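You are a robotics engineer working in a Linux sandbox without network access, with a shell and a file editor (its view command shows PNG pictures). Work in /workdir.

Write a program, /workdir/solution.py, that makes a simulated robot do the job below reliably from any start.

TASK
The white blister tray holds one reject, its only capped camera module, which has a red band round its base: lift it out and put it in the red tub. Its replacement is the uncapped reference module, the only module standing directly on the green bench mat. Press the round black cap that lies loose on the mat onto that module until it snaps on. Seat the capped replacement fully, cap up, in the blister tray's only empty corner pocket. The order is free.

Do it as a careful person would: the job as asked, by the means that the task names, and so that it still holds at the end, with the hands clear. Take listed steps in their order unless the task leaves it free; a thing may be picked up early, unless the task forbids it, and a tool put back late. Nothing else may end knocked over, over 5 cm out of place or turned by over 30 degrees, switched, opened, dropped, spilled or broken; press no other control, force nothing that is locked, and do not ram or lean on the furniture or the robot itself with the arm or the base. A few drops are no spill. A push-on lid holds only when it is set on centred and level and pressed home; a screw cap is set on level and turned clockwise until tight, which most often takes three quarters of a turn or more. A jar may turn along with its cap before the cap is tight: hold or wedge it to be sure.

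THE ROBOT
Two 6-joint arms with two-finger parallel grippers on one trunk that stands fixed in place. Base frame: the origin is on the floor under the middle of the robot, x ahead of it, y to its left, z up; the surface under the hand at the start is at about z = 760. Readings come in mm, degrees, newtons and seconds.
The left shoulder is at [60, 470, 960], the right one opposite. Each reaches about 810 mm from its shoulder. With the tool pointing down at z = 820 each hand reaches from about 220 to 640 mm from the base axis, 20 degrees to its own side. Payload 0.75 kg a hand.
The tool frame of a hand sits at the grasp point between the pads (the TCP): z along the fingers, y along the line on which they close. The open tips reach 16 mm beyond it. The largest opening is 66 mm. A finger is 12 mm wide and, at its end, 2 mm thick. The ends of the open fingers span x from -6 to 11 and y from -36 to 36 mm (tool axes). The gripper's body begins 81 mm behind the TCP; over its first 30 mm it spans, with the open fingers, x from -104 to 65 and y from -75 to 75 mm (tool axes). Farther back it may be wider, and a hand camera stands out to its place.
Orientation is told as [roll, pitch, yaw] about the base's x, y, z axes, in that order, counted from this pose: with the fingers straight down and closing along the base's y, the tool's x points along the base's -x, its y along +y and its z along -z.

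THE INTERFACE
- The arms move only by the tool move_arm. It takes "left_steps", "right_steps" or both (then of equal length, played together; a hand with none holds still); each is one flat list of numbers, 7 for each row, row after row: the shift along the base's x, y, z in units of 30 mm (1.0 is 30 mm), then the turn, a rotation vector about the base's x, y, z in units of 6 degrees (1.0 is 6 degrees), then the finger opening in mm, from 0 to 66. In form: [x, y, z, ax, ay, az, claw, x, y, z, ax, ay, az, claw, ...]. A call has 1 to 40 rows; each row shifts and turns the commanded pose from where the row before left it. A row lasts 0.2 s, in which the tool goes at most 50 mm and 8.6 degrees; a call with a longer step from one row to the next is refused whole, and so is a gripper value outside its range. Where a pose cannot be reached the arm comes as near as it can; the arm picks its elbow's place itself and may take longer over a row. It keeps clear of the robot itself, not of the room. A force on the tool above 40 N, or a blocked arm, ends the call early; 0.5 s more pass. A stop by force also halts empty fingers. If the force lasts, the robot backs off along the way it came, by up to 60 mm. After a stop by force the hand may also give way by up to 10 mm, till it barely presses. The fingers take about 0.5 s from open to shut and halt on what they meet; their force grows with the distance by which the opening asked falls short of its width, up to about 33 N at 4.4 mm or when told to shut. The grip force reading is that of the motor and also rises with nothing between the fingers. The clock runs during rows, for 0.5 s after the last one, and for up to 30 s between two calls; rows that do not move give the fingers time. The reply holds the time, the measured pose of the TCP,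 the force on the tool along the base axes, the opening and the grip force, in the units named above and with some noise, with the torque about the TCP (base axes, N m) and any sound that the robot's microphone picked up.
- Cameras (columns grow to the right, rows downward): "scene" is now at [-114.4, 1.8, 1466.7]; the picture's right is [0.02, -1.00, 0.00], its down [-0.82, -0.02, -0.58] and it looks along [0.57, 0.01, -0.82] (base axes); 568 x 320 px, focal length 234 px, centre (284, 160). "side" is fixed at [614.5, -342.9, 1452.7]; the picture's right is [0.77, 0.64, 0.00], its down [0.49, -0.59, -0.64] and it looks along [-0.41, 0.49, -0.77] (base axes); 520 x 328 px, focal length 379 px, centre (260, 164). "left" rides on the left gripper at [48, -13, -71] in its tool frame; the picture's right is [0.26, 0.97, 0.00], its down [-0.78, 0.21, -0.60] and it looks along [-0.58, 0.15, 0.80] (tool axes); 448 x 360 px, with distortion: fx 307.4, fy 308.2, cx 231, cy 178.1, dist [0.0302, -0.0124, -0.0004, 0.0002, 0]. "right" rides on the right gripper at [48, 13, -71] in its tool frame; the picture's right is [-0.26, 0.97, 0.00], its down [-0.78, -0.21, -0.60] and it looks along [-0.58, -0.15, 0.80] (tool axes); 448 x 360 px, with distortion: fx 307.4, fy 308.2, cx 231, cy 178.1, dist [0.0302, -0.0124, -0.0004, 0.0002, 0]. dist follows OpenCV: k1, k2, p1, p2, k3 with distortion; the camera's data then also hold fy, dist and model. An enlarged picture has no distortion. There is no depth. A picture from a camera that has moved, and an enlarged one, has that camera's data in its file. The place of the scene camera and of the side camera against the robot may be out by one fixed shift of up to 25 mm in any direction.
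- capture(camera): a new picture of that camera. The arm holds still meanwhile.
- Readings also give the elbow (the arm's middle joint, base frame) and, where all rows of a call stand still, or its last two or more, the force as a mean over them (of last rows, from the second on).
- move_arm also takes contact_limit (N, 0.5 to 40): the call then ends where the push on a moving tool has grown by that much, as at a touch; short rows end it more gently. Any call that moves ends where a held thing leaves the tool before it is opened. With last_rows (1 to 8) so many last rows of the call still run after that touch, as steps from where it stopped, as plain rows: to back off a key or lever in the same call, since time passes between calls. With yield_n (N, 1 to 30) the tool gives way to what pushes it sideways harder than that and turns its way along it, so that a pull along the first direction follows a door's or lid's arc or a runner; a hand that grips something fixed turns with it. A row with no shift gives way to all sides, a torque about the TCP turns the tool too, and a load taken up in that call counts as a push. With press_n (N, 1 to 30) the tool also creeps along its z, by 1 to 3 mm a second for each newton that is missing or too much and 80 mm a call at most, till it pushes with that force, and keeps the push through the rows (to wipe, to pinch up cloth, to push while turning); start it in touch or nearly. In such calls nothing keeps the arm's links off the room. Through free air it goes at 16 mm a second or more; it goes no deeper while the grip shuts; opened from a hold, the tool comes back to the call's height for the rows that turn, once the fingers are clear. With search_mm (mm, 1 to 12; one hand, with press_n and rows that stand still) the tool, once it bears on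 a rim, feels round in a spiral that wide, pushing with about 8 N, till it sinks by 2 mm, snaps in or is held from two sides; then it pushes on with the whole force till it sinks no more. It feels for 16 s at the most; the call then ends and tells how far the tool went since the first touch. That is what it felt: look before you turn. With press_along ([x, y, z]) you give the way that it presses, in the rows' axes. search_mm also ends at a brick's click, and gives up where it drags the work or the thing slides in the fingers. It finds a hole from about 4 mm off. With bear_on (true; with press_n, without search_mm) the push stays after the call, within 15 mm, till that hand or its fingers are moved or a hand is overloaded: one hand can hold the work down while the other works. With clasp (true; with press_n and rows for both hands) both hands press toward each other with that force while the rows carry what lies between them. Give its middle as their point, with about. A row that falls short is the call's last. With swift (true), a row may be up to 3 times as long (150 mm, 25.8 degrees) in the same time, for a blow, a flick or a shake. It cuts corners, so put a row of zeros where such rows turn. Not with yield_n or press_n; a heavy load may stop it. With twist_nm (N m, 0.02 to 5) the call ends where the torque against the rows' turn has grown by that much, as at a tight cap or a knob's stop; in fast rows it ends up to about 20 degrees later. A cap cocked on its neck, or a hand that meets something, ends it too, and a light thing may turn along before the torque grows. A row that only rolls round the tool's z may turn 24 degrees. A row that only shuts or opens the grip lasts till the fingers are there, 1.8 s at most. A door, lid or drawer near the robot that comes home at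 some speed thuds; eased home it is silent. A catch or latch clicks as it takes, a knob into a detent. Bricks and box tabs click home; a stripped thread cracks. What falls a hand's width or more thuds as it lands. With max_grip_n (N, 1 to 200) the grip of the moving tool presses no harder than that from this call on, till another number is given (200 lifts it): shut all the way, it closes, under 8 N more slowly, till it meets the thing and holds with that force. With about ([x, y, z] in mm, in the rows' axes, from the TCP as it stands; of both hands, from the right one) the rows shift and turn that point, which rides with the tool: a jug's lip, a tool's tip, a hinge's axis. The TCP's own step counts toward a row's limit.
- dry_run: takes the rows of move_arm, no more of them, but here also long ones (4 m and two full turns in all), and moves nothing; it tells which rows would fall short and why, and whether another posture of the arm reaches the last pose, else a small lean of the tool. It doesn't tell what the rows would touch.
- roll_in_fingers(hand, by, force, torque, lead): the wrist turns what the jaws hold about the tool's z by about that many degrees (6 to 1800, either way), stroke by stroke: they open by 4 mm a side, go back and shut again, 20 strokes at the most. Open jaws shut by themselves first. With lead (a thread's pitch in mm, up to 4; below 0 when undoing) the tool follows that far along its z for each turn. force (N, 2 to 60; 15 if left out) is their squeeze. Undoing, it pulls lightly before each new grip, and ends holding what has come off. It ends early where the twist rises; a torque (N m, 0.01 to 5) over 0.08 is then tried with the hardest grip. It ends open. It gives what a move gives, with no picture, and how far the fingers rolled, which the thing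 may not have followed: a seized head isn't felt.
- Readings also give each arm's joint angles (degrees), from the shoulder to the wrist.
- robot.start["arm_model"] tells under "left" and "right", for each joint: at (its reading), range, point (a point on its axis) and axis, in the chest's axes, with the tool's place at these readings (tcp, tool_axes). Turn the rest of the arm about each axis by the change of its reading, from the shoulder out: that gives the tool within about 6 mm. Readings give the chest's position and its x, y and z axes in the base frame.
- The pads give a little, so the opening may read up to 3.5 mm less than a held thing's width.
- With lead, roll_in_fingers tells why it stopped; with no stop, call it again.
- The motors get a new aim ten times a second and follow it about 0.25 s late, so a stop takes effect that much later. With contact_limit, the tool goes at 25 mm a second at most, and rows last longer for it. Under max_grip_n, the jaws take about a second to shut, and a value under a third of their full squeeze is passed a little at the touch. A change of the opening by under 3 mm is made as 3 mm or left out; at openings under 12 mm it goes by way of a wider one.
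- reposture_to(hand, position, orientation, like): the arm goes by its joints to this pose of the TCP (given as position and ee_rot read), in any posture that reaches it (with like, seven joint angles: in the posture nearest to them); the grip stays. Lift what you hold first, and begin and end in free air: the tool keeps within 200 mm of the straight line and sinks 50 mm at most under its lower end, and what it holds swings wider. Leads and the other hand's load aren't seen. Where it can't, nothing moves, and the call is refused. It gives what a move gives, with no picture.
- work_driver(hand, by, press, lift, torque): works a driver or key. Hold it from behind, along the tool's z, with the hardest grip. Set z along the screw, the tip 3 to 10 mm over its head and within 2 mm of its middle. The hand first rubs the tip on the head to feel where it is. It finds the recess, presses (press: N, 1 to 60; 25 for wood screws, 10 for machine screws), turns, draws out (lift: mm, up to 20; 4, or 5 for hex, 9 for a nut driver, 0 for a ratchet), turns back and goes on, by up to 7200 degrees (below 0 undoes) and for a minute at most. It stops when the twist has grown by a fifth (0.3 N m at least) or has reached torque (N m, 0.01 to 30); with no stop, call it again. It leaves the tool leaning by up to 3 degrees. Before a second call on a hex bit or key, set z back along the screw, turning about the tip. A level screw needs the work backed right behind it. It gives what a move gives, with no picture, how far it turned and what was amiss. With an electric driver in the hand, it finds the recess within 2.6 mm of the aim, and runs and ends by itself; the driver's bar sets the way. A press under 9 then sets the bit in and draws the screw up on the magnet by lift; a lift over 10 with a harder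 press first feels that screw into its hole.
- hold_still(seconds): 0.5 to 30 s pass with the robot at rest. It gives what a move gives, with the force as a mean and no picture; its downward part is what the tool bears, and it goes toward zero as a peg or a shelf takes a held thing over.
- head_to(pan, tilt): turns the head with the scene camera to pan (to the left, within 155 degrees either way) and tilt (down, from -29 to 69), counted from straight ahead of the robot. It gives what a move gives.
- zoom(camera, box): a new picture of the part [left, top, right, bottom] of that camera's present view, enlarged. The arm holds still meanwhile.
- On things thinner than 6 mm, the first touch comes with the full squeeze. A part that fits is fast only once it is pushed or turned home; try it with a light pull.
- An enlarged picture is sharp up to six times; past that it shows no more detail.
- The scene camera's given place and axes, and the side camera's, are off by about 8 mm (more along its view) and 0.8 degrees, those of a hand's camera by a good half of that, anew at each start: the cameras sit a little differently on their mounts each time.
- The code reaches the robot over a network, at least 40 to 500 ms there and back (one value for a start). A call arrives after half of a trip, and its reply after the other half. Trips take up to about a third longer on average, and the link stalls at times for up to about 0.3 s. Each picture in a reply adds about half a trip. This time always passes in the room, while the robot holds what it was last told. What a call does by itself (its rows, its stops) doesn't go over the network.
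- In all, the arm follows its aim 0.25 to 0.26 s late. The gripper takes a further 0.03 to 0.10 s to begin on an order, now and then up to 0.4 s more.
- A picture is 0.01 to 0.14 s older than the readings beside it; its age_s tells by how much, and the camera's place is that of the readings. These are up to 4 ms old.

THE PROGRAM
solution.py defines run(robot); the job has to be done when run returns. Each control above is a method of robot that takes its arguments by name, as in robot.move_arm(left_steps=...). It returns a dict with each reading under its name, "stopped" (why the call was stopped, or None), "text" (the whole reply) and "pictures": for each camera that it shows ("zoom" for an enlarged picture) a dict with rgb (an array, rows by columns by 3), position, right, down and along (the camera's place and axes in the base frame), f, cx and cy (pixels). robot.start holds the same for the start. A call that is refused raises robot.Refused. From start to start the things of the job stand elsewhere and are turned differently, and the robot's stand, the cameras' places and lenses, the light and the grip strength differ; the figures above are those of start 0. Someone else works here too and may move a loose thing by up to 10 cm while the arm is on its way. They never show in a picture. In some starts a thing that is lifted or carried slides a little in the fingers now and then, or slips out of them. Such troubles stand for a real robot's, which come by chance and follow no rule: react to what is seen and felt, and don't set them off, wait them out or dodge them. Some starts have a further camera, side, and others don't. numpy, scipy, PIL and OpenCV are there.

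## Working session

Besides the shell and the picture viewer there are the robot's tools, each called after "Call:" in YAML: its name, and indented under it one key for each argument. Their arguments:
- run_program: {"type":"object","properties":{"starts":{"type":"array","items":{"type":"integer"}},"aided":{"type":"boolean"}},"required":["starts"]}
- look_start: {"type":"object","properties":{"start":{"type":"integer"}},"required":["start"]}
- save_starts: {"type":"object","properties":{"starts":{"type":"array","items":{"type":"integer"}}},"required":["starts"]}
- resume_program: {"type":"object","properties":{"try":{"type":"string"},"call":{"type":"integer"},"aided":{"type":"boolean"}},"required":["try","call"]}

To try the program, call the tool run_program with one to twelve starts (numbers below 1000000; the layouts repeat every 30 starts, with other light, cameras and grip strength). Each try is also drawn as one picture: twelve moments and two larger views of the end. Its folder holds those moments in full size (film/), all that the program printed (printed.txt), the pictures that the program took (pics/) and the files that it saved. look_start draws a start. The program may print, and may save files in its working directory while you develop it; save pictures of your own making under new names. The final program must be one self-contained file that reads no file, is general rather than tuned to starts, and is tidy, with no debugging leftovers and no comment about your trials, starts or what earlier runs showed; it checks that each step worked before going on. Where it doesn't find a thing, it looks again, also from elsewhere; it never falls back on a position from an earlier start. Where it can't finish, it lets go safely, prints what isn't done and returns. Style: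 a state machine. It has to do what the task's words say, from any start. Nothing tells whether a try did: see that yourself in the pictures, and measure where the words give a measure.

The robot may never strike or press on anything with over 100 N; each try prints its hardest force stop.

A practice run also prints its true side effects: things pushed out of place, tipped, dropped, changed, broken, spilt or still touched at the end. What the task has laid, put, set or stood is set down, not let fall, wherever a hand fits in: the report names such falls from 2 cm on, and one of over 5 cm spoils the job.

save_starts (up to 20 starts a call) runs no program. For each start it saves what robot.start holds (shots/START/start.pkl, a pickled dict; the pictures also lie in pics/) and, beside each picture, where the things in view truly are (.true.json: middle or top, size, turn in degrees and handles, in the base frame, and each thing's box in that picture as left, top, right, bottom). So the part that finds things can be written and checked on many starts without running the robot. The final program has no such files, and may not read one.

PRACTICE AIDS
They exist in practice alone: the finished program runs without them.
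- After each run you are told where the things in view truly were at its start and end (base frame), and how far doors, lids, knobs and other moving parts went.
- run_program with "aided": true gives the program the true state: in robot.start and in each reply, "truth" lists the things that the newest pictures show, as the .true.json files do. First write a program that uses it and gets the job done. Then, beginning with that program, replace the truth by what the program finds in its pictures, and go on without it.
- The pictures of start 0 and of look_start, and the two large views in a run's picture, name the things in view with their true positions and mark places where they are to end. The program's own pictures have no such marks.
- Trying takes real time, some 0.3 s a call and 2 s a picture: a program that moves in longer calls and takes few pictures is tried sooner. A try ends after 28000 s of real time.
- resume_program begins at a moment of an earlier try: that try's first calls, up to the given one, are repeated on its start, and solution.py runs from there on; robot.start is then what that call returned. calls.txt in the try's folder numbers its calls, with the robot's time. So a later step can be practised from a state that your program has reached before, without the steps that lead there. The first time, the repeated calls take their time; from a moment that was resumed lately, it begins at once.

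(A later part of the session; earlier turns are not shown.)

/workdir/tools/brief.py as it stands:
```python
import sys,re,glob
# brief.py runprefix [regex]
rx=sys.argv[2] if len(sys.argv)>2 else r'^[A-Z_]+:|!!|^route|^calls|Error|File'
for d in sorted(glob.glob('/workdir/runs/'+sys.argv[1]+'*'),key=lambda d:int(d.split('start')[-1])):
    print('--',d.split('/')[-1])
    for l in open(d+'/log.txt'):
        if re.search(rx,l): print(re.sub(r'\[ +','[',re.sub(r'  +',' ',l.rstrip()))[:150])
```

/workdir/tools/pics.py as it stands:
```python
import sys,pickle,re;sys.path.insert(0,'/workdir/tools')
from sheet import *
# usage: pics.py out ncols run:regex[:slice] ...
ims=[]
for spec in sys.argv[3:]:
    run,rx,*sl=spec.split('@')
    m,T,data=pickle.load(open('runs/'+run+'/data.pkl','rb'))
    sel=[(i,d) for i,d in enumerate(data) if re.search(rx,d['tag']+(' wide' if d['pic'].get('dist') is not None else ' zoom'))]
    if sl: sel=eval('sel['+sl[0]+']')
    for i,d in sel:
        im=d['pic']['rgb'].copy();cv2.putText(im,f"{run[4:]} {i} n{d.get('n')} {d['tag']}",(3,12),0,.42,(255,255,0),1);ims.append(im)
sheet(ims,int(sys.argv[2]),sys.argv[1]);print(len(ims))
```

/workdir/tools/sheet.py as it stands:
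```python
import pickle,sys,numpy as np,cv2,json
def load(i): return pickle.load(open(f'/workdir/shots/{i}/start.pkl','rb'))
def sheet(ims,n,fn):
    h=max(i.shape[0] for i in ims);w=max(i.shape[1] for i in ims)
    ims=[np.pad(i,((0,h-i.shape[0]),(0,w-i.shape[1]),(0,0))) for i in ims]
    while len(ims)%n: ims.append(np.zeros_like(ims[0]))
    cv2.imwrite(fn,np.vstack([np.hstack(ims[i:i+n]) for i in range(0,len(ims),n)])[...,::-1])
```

Call:
run_program:
  starts: [9,10,11,12,13,15,16,17,18,19]
  aided: true

```text
start 9: the program ran to its end; ended at 215 s after 194 calls; force stops 0; side effects: none; picture: runs/019_start9/film.png
truly, at the start (base frame, mm): red-banded reject module middle [382.0, -203.0, 771.0], turned -90.0 degrees; reject tub middle [316.0, 27.0, 777.0], turned -125.0 degrees; reference module middle [319.0, -100.0, 770.0], turned -128.0 degrees; fourth end pocket top [382.0, -136.0, 761.0], turned 90.0 degrees; round cap middle [382.0, -203.0, 778.0], turned -90.0 degrees; camera module middle [382.0, -270.0, 771.0], turned 90.0 degrees; camera module middle [416.0, -271.0, 771.0], turned 88.0 degrees; camera module middle [381.0, -304.0, 771.0], turned 89.0 degrees; camera module middle [416.0, -304.0, 771.0], turned 85.0 degrees; camera module middle [450.0, -271.0, 771.0], turned 93.0 degrees; camera module middle [449.0, -237.0, 771.0], turned 98.0 degrees; camera module middle [450.0, -305.0, 771.0], turned 97.0 degrees; camera module middle [450.0, -204.0, 771.0], turned 88.0 degrees; camera module middle [484.0, -271.0, 771.0], turned 90.0 degrees; camera module middle [483.0, -237.0, 771.0], turned 98.0 degrees; camera module middle [483.0, -304.0, 771.0], turned 86.0 degrees
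truly, at the end (base frame, mm): red-banded reject module middle [382.0, -201.0, 776.0], turned -102.0 degrees; reject tub middle [316.0, 27.0, 777.0], turned -125.0 degrees; reference module middle [386.0, -132.0, 771.0], turned -138.0 degrees; fourth end pocket top [385.0, -133.0, 761.0], turned 89.0 degrees; camera module middle [382.0, -302.0, 771.0], turned 88.0 degrees; camera module middle [383.0, -268.0, 771.0], turned 89.0 degrees; camera module middle [417.0, -302.0, 771.0], turned 85.0 degrees; camera module middle [417.0, -269.0, 771.0], turned 87.0 degrees; round cap middle [385.0, -201.0, 782.0], turned -102.0 degrees; camera module middle [451.0, -303.0, 771.0], turned 96.0 degrees; camera module middle [451.0, -269.0, 771.0], turned 93.0 degrees; camera module middle [484.0, -303.0, 771.0], turned 85.0 degrees; camera module middle [451.0, -235.0, 771.0], turned 98.0 degrees; camera module middle [485.0, -269.0, 771.0], turned 89.0 degrees; camera module middle [451.0, -202.0, 771.0], turned 88.0 degrees; round cap middle [386.0, -132.0, 778.0], turned -118.0 degrees

start 10: the program ran to its end; ended at 139 s after 131 calls; force stops 0; side effects: none; picture: runs/019_start10/film.png
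truly, at the start (base frame, mm): red-banded reject module middle [382.0, -103.0, 771.0], turned -90.0 degrees; reject tub middle [335.0, 94.0, 777.0], turned -175.0 degrees; reference module middle [469.0, 133.0, 770.0], turned -152.0 degrees; fourth end pocket top [382.0, -36.0, 761.0], turned 90.0 degrees; camera module middle [382.0, -170.0, 771.0], turned 90.0 degrees; round cap middle [382.0, -103.0, 778.0], turned -90.0 degrees; camera module middle [381.0, -205.0, 771.0], turned 89.0 degrees; camera module middle [416.0, -171.0, 771.0], turned 88.0 degrees; camera module middle [416.0, -204.0, 771.0], turned 85.0 degrees; camera module middle [450.0, -171.0, 771.0], turned 93.0 degrees; camera module middle [450.0, -205.0, 771.0], turned 97.0 degrees; camera module middle [449.0, -137.0, 771.0], turned 98.0 degrees; camera module middle [450.0, -104.0, 771.0], turned 88.0 degrees; camera module middle [484.0, -171.0, 771.0], turned 90.0 degrees; camera module middle [483.0, -204.0, 771.0], turned 86.0 degrees; camera module middle [483.0, -137.0, 771.0], turned 98.0 degrees
truly, at the end (base frame, mm): red-banded reject module middle [339.0, 92.0, 774.0], turned -73.0 degrees; reject tub middle [335.0, 94.0, 777.0], turned -175.0 degrees; reference module middle [384.0, -37.0, 771.0], turned -175.0 degrees; fourth end pocket top [383.0, -36.0, 761.0], turned 90.0 degrees; camera module middle [382.0, -205.0, 771.0], turned 89.0 degrees; camera module middle [417.0, -205.0, 771.0], turned 85.0 degrees; camera module middle [382.0, -171.0, 771.0], turned 90.0 degrees; camera module middle [450.0, -205.0, 771.0], turned 97.0 degrees; camera module middle [417.0, -171.0, 771.0], turned 88.0 degrees; round cap middle [339.0, 92.0, 781.0], turned -73.0 degrees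; camera module middle [450.0, -171.0, 771.0], turned 93.0 degrees; camera module middle [484.0, -205.0, 771.0], turned 86.0 degrees; camera module middle [484.0, -171.0, 771.0], turned 90.0 degrees; camera module middle [450.0, -137.0, 771.0], turned 98.0 degrees; camera module middle [518.0, -205.0, 771.0], turned 91.0 degrees; camera module middle [484.0, -137.0, 771.0], turned 98.0 degrees

start 11: the program ran to its end; ended at 38 s after 35 calls; force stops 0; side effects: reference module/cap on the floor; picture: runs/019_start11/film.png
truly, at the start (base frame, mm): red-banded reject module middle [382.0, -103.0, 771.0], turned -90.0 degrees; reject tub middle [368.0, 49.0, 777.0], turned 84.0 degrees; reference module middle [297.0, 163.0, 770.0], turned 65.0 degrees; fourth end pocket top [382.0, -36.0, 761.0], turned 90.0 degrees; round cap middle [382.0, -103.0, 778.0], turned -90.0 degrees; camera module middle [382.0, -170.0, 771.0], turned 90.0 degrees; camera module middle [416.0, -171.0, 771.0], turned 88.0 degrees; camera module middle [381.0, -205.0, 771.0], turned 89.0 degrees; camera module middle [450.0, -104.0, 771.0], turned 88.0 degrees; camera module middle [449.0, -137.0, 771.0], turned 98.0 degrees; camera module middle [416.0, -204.0, 771.0], turned 85.0 degrees; camera module middle [450.0, -70.0, 771.0], turned 90.0 degrees; camera module middle [450.0, -171.0, 771.0], turned 93.0 degrees; round cap middle [420.0, 180.0, 766.0], turned -90.0 degrees; camera module middle [449.0, -36.0, 771.0], turned 91.0 degrees; camera module middle [450.0, -205.0, 771.0], turned 97.0 degrees
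truly, at the end (base frame, mm): reject tub middle [368.0, 49.0, 777.0], turned 84.0 degrees; reference module middle [297.0, 163.0, 770.0], turned 65.0 degrees; fourth end pocket top [382.0, -36.0, 761.0], turned 90.0 degrees; camera module middle [381.0, -205.0, 771.0], turned 89.0 degrees; camera module middle [416.0, -204.0, 771.0], turned 85.0 degrees; camera module middle [382.0, -170.0, 771.0], turned 90.0 degrees; camera module middle [450.0, -205.0, 771.0], turned 97.0 degrees; camera module middle [416.0, -171.0, 771.0], turned 88.0 degrees; camera module middle [450.0, -171.0, 771.0], turned 93.0 degrees; camera module middle [483.0, -204.0, 771.0], turned 86.0 degrees; round cap middle [382.0, -103.0, 778.0], turned -90.0 degrees; camera module middle [484.0, -171.0, 771.0], turned 90.0 degrees; camera module middle [449.0, -137.0, 771.0], turned 98.0 degrees; camera module middle [517.0, -204.0, 771.0], turned 91.0 degrees; camera module middle [483.0, -137.0, 771.0], turned 98.0 degrees; camera module middle [517.0, -171.0, 771.0], turned 95.0 degrees

start 12: the program ran to its end; ended at 222 s after 203 calls; force stops 0; side effects: reference module/cap is still touched; picture: runs/019_start12/film.png
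truly, at the start (base frame, mm): red-banded reject module middle [382.0, -203.0, 771.0], turned -90.0 degrees; reject tub middle [307.0, 25.0, 777.0], turned -52.0 degrees; reference module middle [498.0, 50.0, 770.0], turned 11.0 degrees; fourth end pocket top [382.0, -136.0, 761.0], turned 90.0 degrees; round cap middle [420.0, 80.0, 766.0], turned -90.0 degrees; camera module middle [416.0, -271.0, 771.0], turned 88.0 degrees; camera module middle [416.0, -304.0, 771.0], turned 85.0 degrees; camera module middle [450.0, -271.0, 771.0], turned 93.0 degrees; camera module middle [382.0, -270.0, 771.0], turned 90.0 degrees; camera module middle [450.0, -305.0, 771.0], turned 97.0 degrees; camera module middle [381.0, -305.0, 771.0], turned 89.0 degrees; round cap middle [382.0, -203.0, 778.0], turned -90.0 degrees; camera module middle [449.0, -237.0, 771.0], turned 98.0 degrees; camera module middle [484.0, -271.0, 771.0], turned 90.0 degrees; camera module middle [483.0, -304.0, 771.0], turned 86.0 degrees; camera module middle [483.0, -237.0, 771.0], turned 98.0 degrees
truly, at the end (base frame, mm): red-banded reject module middle [382.0, -203.0, 771.0], turned -90.0 degrees; reject tub middle [313.0, 85.0, 777.0], turned -52.0 degrees; reference module middle [502.0, 49.0, 772.0], turned 13.0 degrees; fourth end pocket top [382.0, -136.0, 761.0], turned 90.0 degrees; round cap middle [502.0, 48.0, 786.0], turned -114.0 degrees; round cap middle [614.0, -16.0, 785.0], turned -150.0 degrees; camera module middle [614.0, -16.0, 778.0], turned -150.0 degrees; round cap middle [607.0, -51.0, 785.0], turned 80.0 degrees; camera module middle [607.0, -51.0, 778.0], turned 80.0 degrees; round cap middle [648.0, -8.0, 785.0], turned -145.0 degrees; camera module middle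 [648.0, -8.0, 778.0], turned -145.0 degrees; round cap middle [639.0, -53.0, 785.0], turned -140.0 degrees; camera module middle [639.0, -53.0, 778.0], turned -140.0 degrees; camera module middle [483.0, -136.0, 771.0], turned 89.0 degrees; camera module middle [517.0, -136.0, 771.0], turned 85.0 degrees; camera module middle [449.0, -136.0, 771.0], turned 91.0 degrees

start 13: the program ran to its end; ended at 39 s after 41 calls; force stops 0; side effects: none; picture: runs/019_start13/film.png
truly, at the start (base frame, mm): red-banded reject module middle [382.0, -3.0, 771.0], turned -90.0 degrees; reject tub middle [307.0, 215.0, 777.0], turned -131.0 degrees; reference module middle [474.0, 231.0, 770.0], turned 85.0 degrees; fourth end pocket top [382.0, 64.0, 761.0], turned 90.0 degrees; round cap middle [382.0, -3.0, 778.0], turned -90.0 degrees; camera module middle [382.0, -70.0, 771.0], turned 90.0 degrees; camera module middle [381.0, -104.0, 771.0], turned 89.0 degrees; camera module middle [416.0, -71.0, 771.0], turned 88.0 degrees; camera module middle [416.0, -104.0, 771.0], turned 85.0 degrees; camera module middle [450.0, -71.0, 771.0], turned 93.0 degrees; camera module middle [449.0, -37.0, 771.0], turned 98.0 degrees; camera module middle [450.0, -105.0, 771.0], turned 97.0 degrees; camera module middle [450.0, -4.0, 771.0], turned 88.0 degrees; camera module middle [450.0, 30.0, 771.0], turned 90.0 degrees; camera module middle [484.0, -71.0, 771.0], turned 90.0 degrees; camera module middle [483.0, -37.0, 771.0], turned 98.0 degrees
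truly, at the end (base frame, mm): red-banded reject module middle [382.0, -3.0, 771.0], turned -90.0 degrees; reject tub middle [307.0, 215.0, 777.0], turned -131.0 degrees; reference module middle [474.0, 231.0, 770.0], turned 85.0 degrees; fourth end pocket top [382.0, 64.0, 761.0], turned 90.0 degrees; round cap middle [480.0, 252.0, 771.0], turned 61.0 degrees; camera module middle [381.0, -104.0, 771.0], turned 89.0 degrees; camera module middle [416.0, -104.0, 771.0], turned 85.0 degrees; camera module middle [382.0, -70.0, 771.0], turned 90.0 degrees; camera module middle [450.0, -105.0, 771.0], turned 97.0 degrees; camera module middle [416.0, -71.0, 771.0], turned 88.0 degrees; round cap middle [592.0, -466.0, 770.0], turned -90.0 degrees; camera module middle [483.0, -104.0, 771.0], turned 86.0 degrees; cap tub middle [600.0, -485.0, 785.0], turned -90.0 degrees; round cap middle [594.0, -500.0, 770.0], turned -90.0 degrees; camera module middle [449.0, 64.0, 771.0], turned 91.0 degrees; camera module middle [450.0, -71.0, 771.0], turned 93.0 degrees

start 15: the program ran to its end; ended at 208 s after 139 calls; force stops 0; side effects: none; picture: runs/019_start15/film.png
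truly, at the start (base frame, mm): red-banded reject module middle [382.0, -203.0, 771.0], turned -90.0 degrees; reject tub middle [322.0, 69.0, 777.0], turned -77.0 degrees; reference module middle [466.0, -35.0, 770.0], turned 21.0 degrees; fourth end pocket top [382.0, -136.0, 761.0], turned 90.0 degrees; round cap middle [382.0, -203.0, 778.0], turned -90.0 degrees; camera module middle [382.0, -270.0, 771.0], turned 90.0 degrees; camera module middle [450.0, -170.0, 771.0], turned 90.0 degrees; camera module middle [449.0, -136.0, 771.0], turned 91.0 degrees; camera module middle [450.0, -204.0, 771.0], turned 88.0 degrees; camera module middle [416.0, -271.0, 771.0], turned 88.0 degrees; camera module middle [449.0, -237.0, 771.0], turned 98.0 degrees; round cap middle [420.0, 80.0, 766.0], turned -90.0 degrees; camera module middle [381.0, -305.0, 771.0], turned 89.0 degrees; camera module middle [484.0, -169.0, 771.0], turned 90.0 degrees; camera module middle [483.0, -136.0, 771.0], turned 89.0 degrees; camera module middle [483.0, -204.0, 771.0], turned 95.0 degrees
truly, at the end (base frame, mm): red-banded reject module middle [382.0, -203.0, 771.0], turned -90.0 degrees; reject tub middle [322.0, 69.0, 777.0], turned -77.0 degrees; reference module middle [467.0, -33.0, 770.0], turned 21.0 degrees; fourth end pocket top [382.0, -136.0, 761.0], turned 90.0 degrees; camera module middle [381.0, -305.0, 771.0], turned 89.0 degrees; camera module middle [382.0, -270.0, 771.0], turned 90.0 degrees; camera module middle [416.0, -304.0, 771.0], turned 85.0 degrees; camera module middle [416.0, -271.0, 771.0], turned 88.0 degrees; round cap middle [382.0, -203.0, 778.0], turned -90.0 degrees; camera module middle [450.0, -305.0, 771.0], turned 97.0 degrees; camera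 module middle [450.0, -271.0, 771.0], turned 93.0 degrees; camera module middle [483.0, -304.0, 771.0], turned 86.0 degrees; camera module middle [449.0, -237.0, 771.0], turned 98.0 degrees; camera module middle [484.0, -271.0, 771.0], turned 90.0 degrees; camera module middle [450.0, -204.0, 771.0], turned 88.0 degrees; camera module middle [483.0, -237.0, 771.0], turned 98.0 degrees

start 16: the program ran to its end; ended at 195 s after 158 calls; force stops 1, the hardest at 40 N; side effects: reference module/cap is still touched; picture: runs/019_start16/film.png
truly, at the start (base frame, mm): red-banded reject module middle [432.0, -153.0, 771.0], turned -90.0 degrees; reject tub middle [328.0, -34.0, 777.0], turned -15.0 degrees; reference module middle [493.0, 40.0, 770.0], turned -90.0 degrees; fourth end pocket top [432.0, -86.0, 761.0], turned 90.0 degrees; round cap middle [432.0, -153.0, 778.0], turned -90.0 degrees; camera module middle [432.0, -220.0, 771.0], turned 90.0 degrees; camera module middle [431.0, -255.0, 771.0], turned 89.0 degrees; camera module middle [466.0, -221.0, 771.0], turned 88.0 degrees; camera module middle [466.0, -254.0, 771.0], turned 85.0 degrees; camera module middle [499.0, -187.0, 771.0], turned 98.0 degrees; camera module middle [500.0, -154.0, 771.0], turned 88.0 degrees; camera module middle [500.0, -221.0, 771.0], turned 93.0 degrees; round cap middle [470.0, 130.0, 766.0], turned -90.0 degrees; camera module middle [500.0, -120.0, 771.0], turned 90.0 degrees; camera module middle [500.0, -255.0, 771.0], turned 97.0 degrees; camera module middle [499.0, -86.0, 771.0], turned 91.0 degrees
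truly, at the end (base frame, mm): red-banded reject module middle [432.0, -153.0, 771.0], turned -90.0 degrees; reject tub middle [336.0, -126.0, 777.0], turned -18.0 degrees; reference module middle [494.0, 39.0, 770.0], turned -89.0 degrees; fourth end pocket top [432.0, -86.0, 761.0], turned 90.0 degrees; round cap middle [397.0, 30.0, 766.0], turned -91.0 degrees; camera module middle [499.0, -86.0, 771.0], turned 91.0 degrees; camera module middle [533.0, -86.0, 771.0], turned 89.0 degrees; camera module middle [500.0, -120.0, 771.0], turned 90.0 degrees; round cap middle [432.0, -153.0, 778.0], turned -90.0 degrees; camera module middle [534.0, -119.0, 771.0], turned 90.0 degrees; camera module middle [567.0, -86.0, 771.0], turned 85.0 degrees; camera module middle [500.0, -154.0, 771.0], turned 88.0 degrees; camera module middle [567.0, -120.0, 771.0], turned 90.0 degrees; camera module middle [533.0, -154.0, 771.0], turned 95.0 degrees; camera module middle [601.0, -86.0, 771.0], turned 96.0 degrees; camera module middle [499.0, -187.0, 771.0], turned 98.0 degrees

start 17: the program ran to its end; ended at 162 s after 160 calls; force stops 0; side effects: none; picture: runs/019_start17/film.png
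truly, at the start (base frame, mm): red-banded reject module middle [382.0, -203.0, 771.0], turned -90.0 degrees; reject tub middle [289.0, -5.0, 777.0], turned -111.0 degrees; reference module middle [432.0, -56.0, 770.0], turned 175.0 degrees; fourth end pocket top [382.0, -136.0, 761.0], turned 90.0 degrees; round cap middle [420.0, 80.0, 766.0], turned -90.0 degrees; round cap middle [382.0, -203.0, 778.0], turned -90.0 degrees; camera module middle [382.0, -270.0, 771.0], turned 90.0 degrees; camera module middle [416.0, -271.0, 771.0], turned 88.0 degrees; camera module middle [381.0, -304.0, 771.0], turned 89.0 degrees; camera module middle [450.0, -204.0, 771.0], turned 88.0 degrees; camera module middle [450.0, -170.0, 771.0], turned 90.0 degrees; camera module middle [449.0, -237.0, 771.0], turned 98.0 degrees; camera module middle [449.0, -136.0, 771.0], turned 91.0 degrees; camera module middle [416.0, -304.0, 771.0], turned 85.0 degrees; camera module middle [450.0, -271.0, 771.0], turned 93.0 degrees; camera module middle [483.0, -204.0, 771.0], turned 95.0 degrees
truly, at the end (base frame, mm): red-banded reject module middle [290.0, 3.0, 774.0], turned -72.0 degrees; reject tub middle [289.0, -5.0, 777.0], turned -111.0 degrees; reference module middle [385.0, -132.0, 771.0], turned 179.0 degrees; fourth end pocket top [384.0, -133.0, 761.0], turned 89.0 degrees; camera module middle [382.0, -302.0, 771.0], turned 88.0 degrees; camera module middle [382.0, -268.0, 771.0], turned 89.0 degrees; camera module middle [416.0, -302.0, 771.0], turned 85.0 degrees; camera module middle [417.0, -268.0, 771.0], turned 87.0 degrees; camera module middle [450.0, -303.0, 771.0], turned 96.0 degrees; camera module middle [450.0, -269.0, 771.0], turned 93.0 degrees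; camera module middle [484.0, -302.0, 771.0], turned 85.0 degrees; camera module middle [450.0, -235.0, 771.0], turned 98.0 degrees; camera module middle [484.0, -269.0, 771.0], turned 89.0 degrees; camera module middle [451.0, -202.0, 771.0], turned 88.0 degrees; camera module middle [484.0, -235.0, 771.0], turned 97.0 degrees; round cap middle [385.0, -132.0, 778.0], turned -91.0 degrees

start 18: the program ran to its end; ended at 221 s after 178 calls; force stops 0; side effects: none; picture: runs/019_start18/film.png
truly, at the start (base frame, mm): red-banded reject module middle [482.0, -153.0, 771.0], turned -90.0 degrees; reject tub middle [381.0, -7.0, 777.0], turned -80.0 degrees; reference module middle [500.0, 189.0, 770.0], turned 164.0 degrees; fourth end pocket top [482.0, -86.0, 761.0], turned 90.0 degrees; round cap middle [520.0, 130.0, 766.0], turned -90.0 degrees; round cap middle [482.0, -153.0, 778.0], turned -90.0 degrees; camera module middle [482.0, -220.0, 771.0], turned 90.0 degrees; camera module middle [481.0, -254.0, 771.0], turned 89.0 degrees; camera module middle [516.0, -221.0, 771.0], turned 88.0 degrees; camera module middle [550.0, -120.0, 771.0], turned 90.0 degrees; camera module middle [550.0, -154.0, 771.0], turned 88.0 degrees; camera module middle [549.0, -86.0, 771.0], turned 91.0 degrees; camera module middle [516.0, -254.0, 771.0], turned 85.0 degrees; camera module middle [549.0, -187.0, 771.0], turned 98.0 degrees; camera module middle [550.0, -221.0, 771.0], turned 93.0 degrees; camera module middle [584.0, -119.0, 771.0], turned 90.0 degrees
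truly, at the end (base frame, mm): red-banded reject module middle [383.0, -17.0, 774.0], turned -78.0 degrees; reject tub middle [382.0, -9.0, 777.0], turned -81.0 degrees; reference module middle [485.0, -83.0, 771.0], turned 112.0 degrees; fourth end pocket top [484.0, -84.0, 761.0], turned 90.0 degrees; camera module middle [482.0, -252.0, 771.0], turned 88.0 degrees; camera module middle [483.0, -218.0, 771.0], turned 89.0 degrees; camera module middle [517.0, -253.0, 771.0], turned 85.0 degrees; camera module middle [517.0, -219.0, 771.0], turned 87.0 degrees; camera module middle [550.0, -253.0, 771.0], turned 96.0 degrees; camera module middle [551.0, -219.0, 771.0], turned 93.0 degrees; camera module middle [584.0, -253.0, 771.0], turned 85.0 degrees; camera module middle [550.0, -185.0, 771.0], turned 98.0 degrees; camera module middle [585.0, -220.0, 771.0], turned 89.0 degrees; round cap middle [485.0, -83.0, 778.0], turned -136.0 degrees; camera module middle [551.0, -152.0, 771.0], turned 88.0 degrees; round cap middle [383.0, -17.0, 781.0], turned -78.0 degrees

start 19: the program ran to its end; ended at 170 s after 131 calls; force stops 0; side effects: none; picture: runs/019_start19/film.png
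truly, at the start (base frame, mm): red-banded reject module middle [382.0, -103.0, 771.0], turned -90.0 degrees; reject tub middle [427.0, 72.0, 777.0], turned 34.0 degrees; reference module middle [483.0, 211.0, 770.0], turned 153.0 degrees; fourth end pocket top [382.0, -36.0, 761.0], turned 90.0 degrees; round cap middle [420.0, 180.0, 766.0], turned -90.0 degrees; round cap middle [382.0, -103.0, 778.0], turned -90.0 degrees; camera module middle [382.0, -170.0, 771.0], turned 90.0 degrees; camera module middle [381.0, -205.0, 771.0], turned 89.0 degrees; camera module middle [416.0, -171.0, 771.0], turned 88.0 degrees; camera module middle [416.0, -204.0, 771.0], turned 85.0 degrees; camera module middle [450.0, -104.0, 771.0], turned 88.0 degrees; camera module middle [450.0, -70.0, 771.0], turned 90.0 degrees; camera module middle [449.0, -137.0, 771.0], turned 98.0 degrees; camera module middle [449.0, -36.0, 771.0], turned 91.0 degrees; camera module middle [450.0, -171.0, 771.0], turned 93.0 degrees; round cap middle [614.0, 84.0, 785.0], turned -150.0 degrees
truly, at the end (base frame, mm): red-banded reject module middle [431.0, 68.0, 774.0], turned -97.0 degrees; reject tub middle [427.0, 72.0, 777.0], turned 34.0 degrees; reference module middle [383.0, -38.0, 771.0], turned 130.0 degrees; fourth end pocket top [382.0, -36.0, 761.0], turned 90.0 degrees; camera module middle [382.0, -205.0, 771.0], turned 89.0 degrees; camera module middle [416.0, -205.0, 771.0], turned 85.0 degrees; camera module middle [382.0, -171.0, 771.0], turned 90.0 degrees; camera module middle [450.0, -205.0, 771.0], turned 97.0 degrees; camera module middle [416.0, -171.0, 771.0], turned 88.0 degrees; camera module middle [450.0, -171.0, 771.0], turned 93.0 degrees; camera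 module middle [484.0, -205.0, 771.0], turned 86.0 degrees; camera module middle [484.0, -171.0, 771.0], turned 90.0 degrees; camera module middle [449.0, -137.0, 771.0], turned 98.0 degrees; camera module middle [517.0, -205.0, 771.0], turned 91.0 degrees; camera module middle [483.0, -137.0, 771.0], turned 98.0 degrees; camera module middle [517.0, -171.0, 771.0], turned 95.0 degrees
```

```bash
cd /workdir && python3 tools/brief.py 019
```

```text
-- 019_start9
route left 0.1 PRESS_CAP 20 [(527, 0), (619, 0)]
PRESS_CAP: the replacement is no longer where it was
route left 0.4 PRESS_CAP 24 [(519, 0), (619, 0)]
 !! 93 heard: snap
route right 0.0 SEAT 20 [(468, 0), (483, 0)]
route right 0.0 DISCARD 20 [(440, 0), (578, 0)]
 !! stopped 187 stopped in row 7 (right hand): the held thing left the tool; the commanded pose is now the measured one
PICK_UP: the right arm was stopped: stopped in row 7 (right hand): the held thing left the tool; the commanded pose is now the measured one
SURVEY: the reject and the tub are not both in sight
calls 194 pics 91 cpu 16
-- 019_start10
route left 0.1 PRESS_CAP 16 [(475, 0), (542, 0)]
 !! 42 heard: snap
route left 0.0 SEAT 20 [(542, 0), (611, 0)]
route right 0.1 DISCARD 24 [(485, 0), (624, 0)]
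calls 131 pics 61 cpu 13
-- 019_start11
route left 0.1 PRESS_CAP 20 [(472, 0), (397, 0)]
 !! 24 heard: thud, thud
 !! stopped 24 stopped in row 14 (left hand): the held thing left the tool; the commanded pose is now the measured one
PRESS_CAP: the left arm was stopped: stopped in row 14 (left hand): the held thing left the tool; the commanded pose is now the measured one
SURVEY: the cap and the replacement are not both in sight
SURVEY: the cap and the replacement are not both in sight
calls 35 pics 20 cpu 5
-- 019_start12
route left 0.1 PRESS_CAP 24 [(550, 0), (626, 0)]
PRESS_CAP: the cap does not go over the module
route left 2.2 PASS_ON 12 [(541, 15), (577, 0)]
route left 0.1 PRESS_CAP 24 [(576, 0), (628, 0)]
 !! stopped 162 stopped in row 3 (left hand): the held thing left the tool; the commanded pose is now the measured one
PICK_UP: the left arm was stopped: stopped in row 3 (left hand): the held thing left the tool; the commanded pose is now the measured one
route left 0.1 PRESS_CAP 24 [(580, 0), (628, 0)]
PRESS_CAP: the replacement is no longer where it was
calls 203 pics 93 cpu 17
-- 019_start13
route left 0.1 PRESS_CAP 16 [(381, 0), (453, 0)]
 !! stopped 26 stopped in row 4 (left hand): the held thing left the tool; the commanded pose is now the measured one
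PRESS_CAP: the left arm was stopped: stopped in row 4 (left hand): the held thing left the tool; the commanded pose is now the measured one
SURVEY: the cap and the replacement are not both in sight
SURVEY: the cap and the replacement are not both in sight
calls 41 pics 26 cpu 5
-- 019_start15
route left 4.2 PASS_ON 24 [(524, -45), (585, 0)]
route right 0.0 PRESS_CAP 20 [(459, 0), (586, 0)]
route right 0.0 SEAT 20 [(589, 0), (457, 0)]
SEAT: the right hand does not see the tray
SURVEY: the cap and the replacement are not both in sight
SURVEY: the cap and the replacement are not both in sight
calls 139 pics 62 cpu 14
-- 019_start16
route left 0.0 PRESS_CAP 20 [(517, 0), (592, 0)]
PRESS_CAP: the cap does not go over the module
route left 0.0 PRESS_CAP 20 [(520, 0), (596, 0)]
 !! stopped 138 stopped in row 9 (left hand): the held thing left the tool; the commanded pose is now the measured one
PRESS_CAP: the left arm was stopped: stopped in row 9 (left hand): the held thing left the tool; the commanded pose is now the measured one
route left 1.4 PRESS_CAP 24 [(535, -30), (595, 0)]
 !! stopped 158 stopped in row 1 (left hand): the force on the tool passed its limit at 40 N (the readings are from after the stop); the commanded pos
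PICK_UP: the left arm was stopped: stopped in row 1 (left hand): the force on the tool passed its limit at 40 N (the readings are from after the stop)
calls 158 pics 74 cpu 14
-- 019_start17
route left 0.5 PRESS_CAP 24 [(528, 0), (640, 0)]
 !! 69 heard: snap
route right 0.0 SEAT 20 [(559, 0), (467, 0)]
route right 0.0 DISCARD 20 [(423, 0), (525, 0)]
calls 160 pics 74 cpu 14
-- 019_start18
route left 0.0 PRESS_CAP 20 [(562, 0), (513, 0)]
 !! 45 heard: snap
route left 0.7 PASS_ON 28 [(514, 0), (647, 0)]
route right 1.0 SEAT 28 [(648, 15), (564, 0)]
route right 0.0 DISCARD 20 [(522, 0), (562, 0)]
calls 178 pics 86 cpu 17
-- 019_start19
route left 0.0 PRESS_CAP 20 [(462, 0), (495, 0)]
 !! 44 heard: snap
route left 0.0 SEAT 20 [(494, 0), (600, 0)]
route right 0.9 DISCARD 28 [(482, 15), (650, 0)]
calls 131 pics 61 cpu 11
```

```bash
cd /workdir && for s in 11 13; do echo "-- $s"; grep -vE "tub|adv" runs/019_start$s/log.txt | sed -E 's/ +/ /g' | cut -c1-130; done; sed -n 20,28p runs/019_start11/calls.txt | cut -c1-260; python3 tools/pics.py tmp/a.png 4 '019_start11@left@-3:' '019_start11@scene zoom@-1:' '019_start13@left@-4:' '019_start13@scene zoom@-4:'
```

```text
-- 11
== SURVEY t=0/0
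 identify [ 426.00 171.50 768.00] 0.85 0.41 1.0
 identify [ 303.00 156.50 768.00] 0.48 0.48 1.0
survey [ 507.66 -127.19 771.00] [ 375.00 42.50 760.00] CAP[ 426 172] MODULE[ 303 156]
route left 0.1 PRESS_CAP 20 [(472, 0), (397, 0)]
== PICK_UP t=2/5
left fingers 0.98 [-2.50 -5.13 3.11]
 cand loose cap [ 414.08 174.67 768.00] [ 413.14 175.25 763.31] [ 0.03 0.03 1.00] 0.99
 take [ 24.08 14.66 -45.76] [ 0.02 0.03 1.00] (3, 1.0)
 take [ 14.39 7.54 -30.84] [ 0.02 0.02 1.00] (3, 1.0)
 take [ 11.00 5.51 -20.45] [ 0.02 0.03 1.00] (3, 1.0)
 take [ 4.19 2.30 -9.36] [ 0.02 0.02 1.00] (3, 1.0)
 grip 23.0 22.4
 held [ 3.80 -0.18 20.21] [ 0.04 -0.00 -0.00] 23.0
== PRESS_CAP t=26/5
 !! 24 heard: thud, thud
 !! stopped 24 stopped in row 14 (left hand): the held thing left the tool; the commanded pose is now the measured one
PRESS_CAP: the left arm was stopped: stopped in row 14 (left hand): the held thing left the tool; the commanded pose is now the me
== RECOVER t=30/5
== SURVEY t=30/5
 identify [ 303.00 156.50 768.00] 0.5 0.5 1.0
survey [ 507.66 -127.19 771.00] [ 375.00 42.50 760.00] MODULE[ 303 156]
SURVEY: the cap and the replacement are not both in sight
== RECOVER t=33/5
== SURVEY t=33/5
 identify [ 303.00 156.50 768.00] 0.49 0.51 1.0
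survey [ 507.65 -127.18 771.00] [ 375.00 42.50 760.00] MODULE[ 303 156]
SURVEY: the cap and the replacement are not both in sight
calls 35 pics 20 cpu 5
-- 13
== SURVEY t=0/0
 identify [ 451.50 245.00 768.00] 0.49 0.59 1.0
 identify [ 396.00 293.00 768.00] 0.78 0.39 1.0
 identify [ 195.00 357.50 768.00] 0.22 0.15 0.0
 identify [ 199.50 -307.00 768.00] 0.15 0.14 0.0
survey [479.89 -6.76 771.00] [ 287.50 227.50 760.00] MODULE[ 452 244] CAP[ 397 293] UNCLEAR[ 195 358] UNCLEAR[ 200 -307]
route left 0.1 PRESS_CAP 16 [(381, 0), (453, 0)]
== PICK_UP t=2/6
left fingers 0.98 [ 1.10 -4.03 4.40]
 cand loose cap [ 410.92 281.33 768.00] [ 413.11 280.24 758.20] [ 0.01 -0.04 1.00] 1.0
 take [ 24.95 8.46 -44.98] [ 0.01 -0.04 1.00] (3, 1.0)
 take [ 16.44 5.35 -32.01] [ 0.01 -0.03 1.00] (3, 1.0)
 take [ 10.38 3.00 -19.66] [ 0.01 -0.03 1.00] (3, 1.0)
 take [ 4.58 2.17 -9.65] [ 0.01 -0.03 1.00] (3, 1.0)
 grip 24.8 32.5
 held [ 3.68 -0.80 17.31] [ 0.04 0.11 -0.00] 24.8
== PRESS_CAP t=26/6
 !! stopped 26 stopped in row 4 (left hand): the held thing left the tool; the commanded pose is now the measured one
PRESS_CAP: the left arm was stopped: stopped in row 4 (left hand): the held thing left the tool; the commanded pose is now the mea
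== RECOVER t=29/6
== SURVEY t=29/6
 identify [ 450.00 243.50 768.00] 0.48 0.65 1.0
 identify [ 195.00 357.50 768.00] 0.21 0.09 0.0
 identify [ 199.50 -307.00 768.00] 0.15 0.14 0.0
survey [479.89 -6.76 771.00] [ 287.50 227.50 760.00] MODULE[ 453 244] UNCLEAR[ 195 358] UNCLEAR[ 200 -307]
SURVEY: the cap and the replacement are not both in sight
== RECOVER t=31/6
== SURVEY t=31/6
 identify [ 450.00 243.50 768.00] 0.46 0.65 1.0
 identify [ 195.00 357.50 768.00] 0.21 0.1 0.0
 identify [ 199.50 -307.00 768.00] 0.16 0.12 0.0
survey [479.88 -6.76 771.00] [ 287.50 227.50 760.00] MODULE[ 453 244] UNCLEAR[ 195 358] UNCLEAR[ 200 -307]
SURVEY: the cap and the replacement are not both in sight
calls 41 pics 26 cpu 5
20 22.1 s move_arm
21 23.5 s move_arm
22 25.8 s move_arm
23 25.9 s zoom
24 29.9 s move_arm
25 32.8 s move_arm
26 33.9 s head_to
27 34.0 s capture
28 34.4 s zoom
12
```

View /workdir/tmp/a.png

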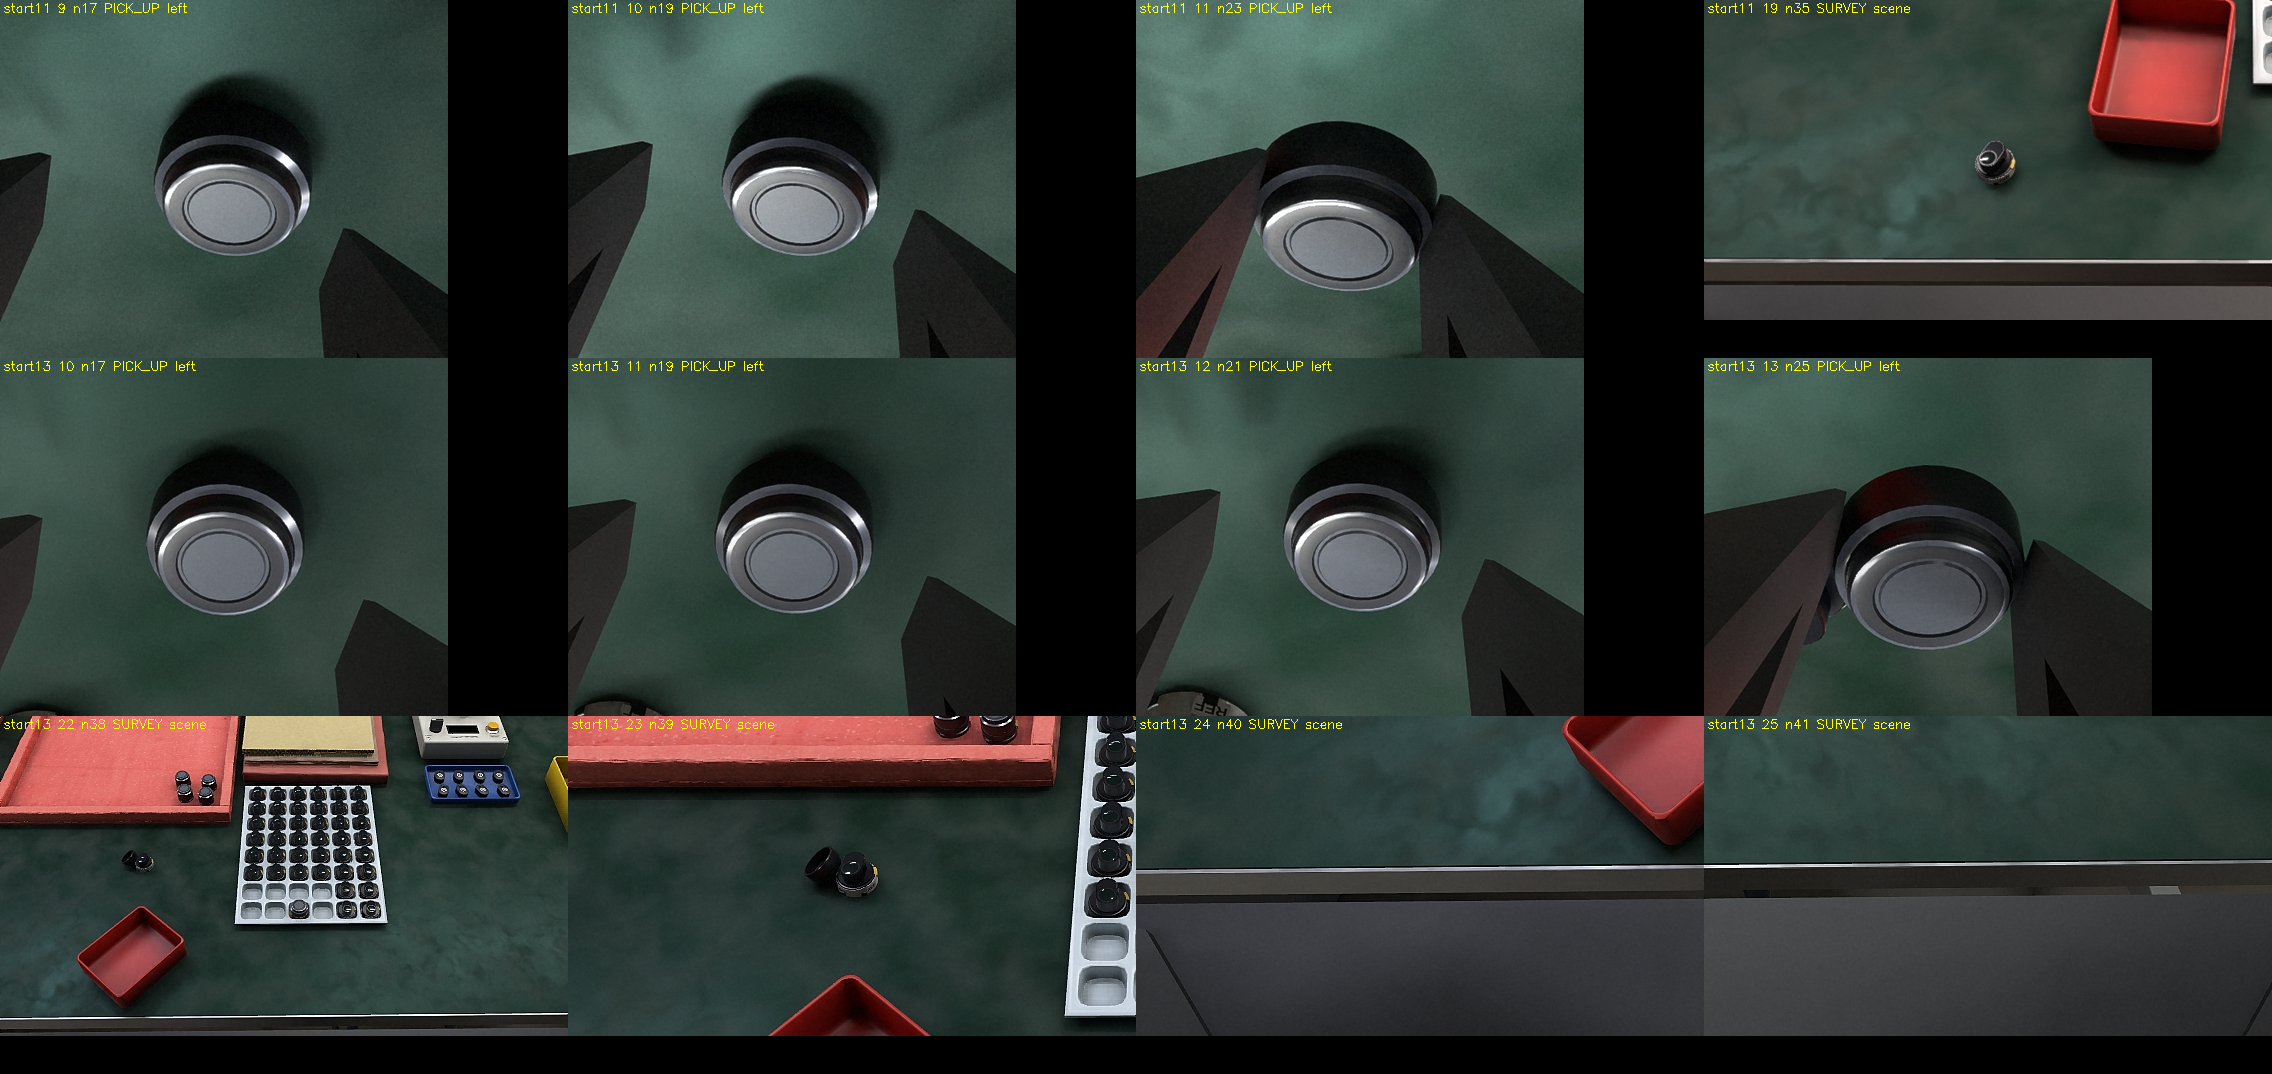

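```bash
cd /workdir && for s in 12 16; do echo "-- $s"; grep -E "==|held|grip|press|!!|^[A-Z_]+:|survey|push" runs/019_start$s/log.txt | sed -E 's/ +/ /g' | awk '/press/{split($0,a,"[][]");n=split(a[2],b," "); if(b[3]>27) next} {print}' | cut -c1-105; done
```

```text
-- 12
== SURVEY t=0/0
survey [ 516.78 -232.52 771.00] [ 325.00 12.50 760.00] MODULE[ 512 37] CAP[ 435 67]
== PICK_UP t=3/5
 grip 23.0 33.0
 held [ 6.86 -0.12 20.89] [-0.01 -0.01 -0.00] 23.0
== PRESS_CAP t=27/5
 press [-1.28 -0.37 24.90] [ 0.01 0.01 0.00] (3, 0.85) T[-1 1 21] 0 1
 press [-0.73 -0.24 19.57] [-0.02 0.01 -0.00] (3, 0.85) T[ 0 0 16] 2 1
 press [-3.73 -1.21 23.70] [ 0.01 -0.00 0.00] (3, 0.83) T[-3 2 19] 0 0
 press [-1.70 -2.00 24.26] [ 0.00 -0.01 0.00] (3, 0.85) T[-2 0 20] 0 0
 press [ 0.54 1.28 19.56] [-0.01 -0.00 -0.00] (3, 0.71) T[ 2 1 15] 0 1
 press [-2.16 -2.03 25.11] [ 0.00 0.00 0.00] (3, 0.84) T[-2 0 21] 0 0
 press [ 0.82 1.21 18.73] [-0.01 0.00 -0.00] (3, 0.84) T[ 1 0 14] 0 1
 press [-2.06 -2.28 24.96] [ 0.00 -0.00 -0.00] (3, 0.84) T[-3 0 21] 0 0
 press [ 0.96 -1.02 20.04] [ 0.03 -0.01 0.00] (3, 0.83) T[ 1 -1 16] 1 1
PRESS_CAP: the cap does not go over the module
== RECOVER t=88/5
== SURVEY t=108/5
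survey [ 516.78 -232.52 771.00] [ 330.00 72.50 760.00] MODULE[ 514 37] CAPPED[ 420 66]
== PICK_UP t=111/5
 grip 24.5 33.2
 held [ 4.01 -0.46 17.19] [ 0.01 0.03 -0.00] 24.5
== PASS_ON t=133/5
== SURVEY t=152/5
survey [ 516.77 -232.51 771.00] [ 330.00 72.50 760.00] MODULE[ 514 37] CAP[308 -50]
== PICK_UP t=155/5
 grip 22.3 33.0
 !! stopped 162 stopped in row 3 (left hand): the held thing left the tool; the commanded pose is now the
PICK_UP: the left arm was stopped: stopped in row 3 (left hand): the held thing left the tool; the comman
== RECOVER t=177/5
== SURVEY t=181/5
survey [ 516.77 -232.51 771.00] [ 330.00 72.50 760.00] MODULE[ 514 37] CAP[310 -54]
== PICK_UP t=185/5
 grip 19.6 33.0
 held [ 6.01 -0.26 22.73] [-0.02 0.06 -0.00] 19.4
== PRESS_CAP t=208/5
 press [-2.80 -1.96 26.00] [ 0.01 0.00 0.00] (3, 0.84) T[-4 1 22] 0 0
PRESS_CAP: the replacement is no longer where it was
-- 16
== SURVEY t=0/0
survey [ 541.94 -152.81 771.00] [325.00 -15.00 760.00] MODULE[ 486 58] CAP[ 465 148]
== PICK_UP t=3/6
 grip 24.3 22.3
 held [ 2.77 0.42 14.68] [-0.13 -0.18 -0.03] 24.3
== PRESS_CAP t=31/6
 press [-1.55 -1.43 24.09] [ 0.01 0.00 -0.00] (3, 0.9) T[-2 1 20] 0 1
 press [ 3.76 -0.68 19.97] [ 0.02 0.01 -0.00] (3, 0.93) T[ 3 -2 16] 0 1
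 press [-1.98 -1.22 24.94] [ 0.01 0.00 -0.00] (3, 0.93) T[-2 1 20] 0 1
 press [ 3.13 -0.30 19.99] [ 0.02 0.01 -0.00] (3, 0.91) T[ 3 -2 16] 0 1
 press [-0.97 -1.63 25.17] [ 0.01 -0.00 -0.00] (3, 0.93) T[-2 0 21] 0 1
 press [ 2.47 -0.47 16.67] [-0.02 -0.00 0.00] (16, 0.64) T[ 0 0 15] 6 0
 press [ 5.71 -0.42 12.36] [-0.03 -0.00 0.00] (16, 0.55) T[ 1 -1 15] 8 1
 press [-1.69 -1.10 23.50] [ 0.01 0.00 -0.00] (3, 0.92) T[-3 1 19] 0 1
 press [ 3.65 -1.08 20.08] [ 0.01 0.00 -0.00] (3, 0.92) T[ 2 -3 16] 0 1
 press [-2.20 -1.49 24.46] [ 0.01 -0.00 -0.00] (3, 0.9) T[-3 1 20] 0 1
 press [ 3.64 -0.33 20.08] [ 0.01 0.00 -0.00] (3, 0.9) T[ 3 -2 16] 0 1
PRESS_CAP: the cap does not go over the module
== RECOVER t=116/6
== SURVEY t=138/6
survey [ 541.92 -152.80 771.00] [325.00 -15.00 760.00] MODULE[ 488 56] CAP[ 465 143]
== PICK_UP t=142/6
 grip 23.0 21.6
 held [ 4.48 -0.47 19.30] [ 0.00 0.01 0.00] 23.0
== PRESS_CAP t=167/6
 !! stopped 138 stopped in row 9 (left hand): the held thing left the tool; the commanded pose is now the
PRESS_CAP: the left arm was stopped: stopped in row 9 (left hand): the held thing left the tool; the comm
== RECOVER t=170/6
== SURVEY t=170/6
survey [ 541.92 -152.80 771.00] [325.00 -15.00 760.00] MODULE[ 487 55] CAP[ 392 50]
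== PICK_UP t=174/6
 !! stopped 158 stopped in row 1 (left hand): the force on the tool passed its limit at 40 N (the reading
PICK_UP: the left arm was stopped: stopped in row 1 (left hand): the force on the tool passed its limit a
```

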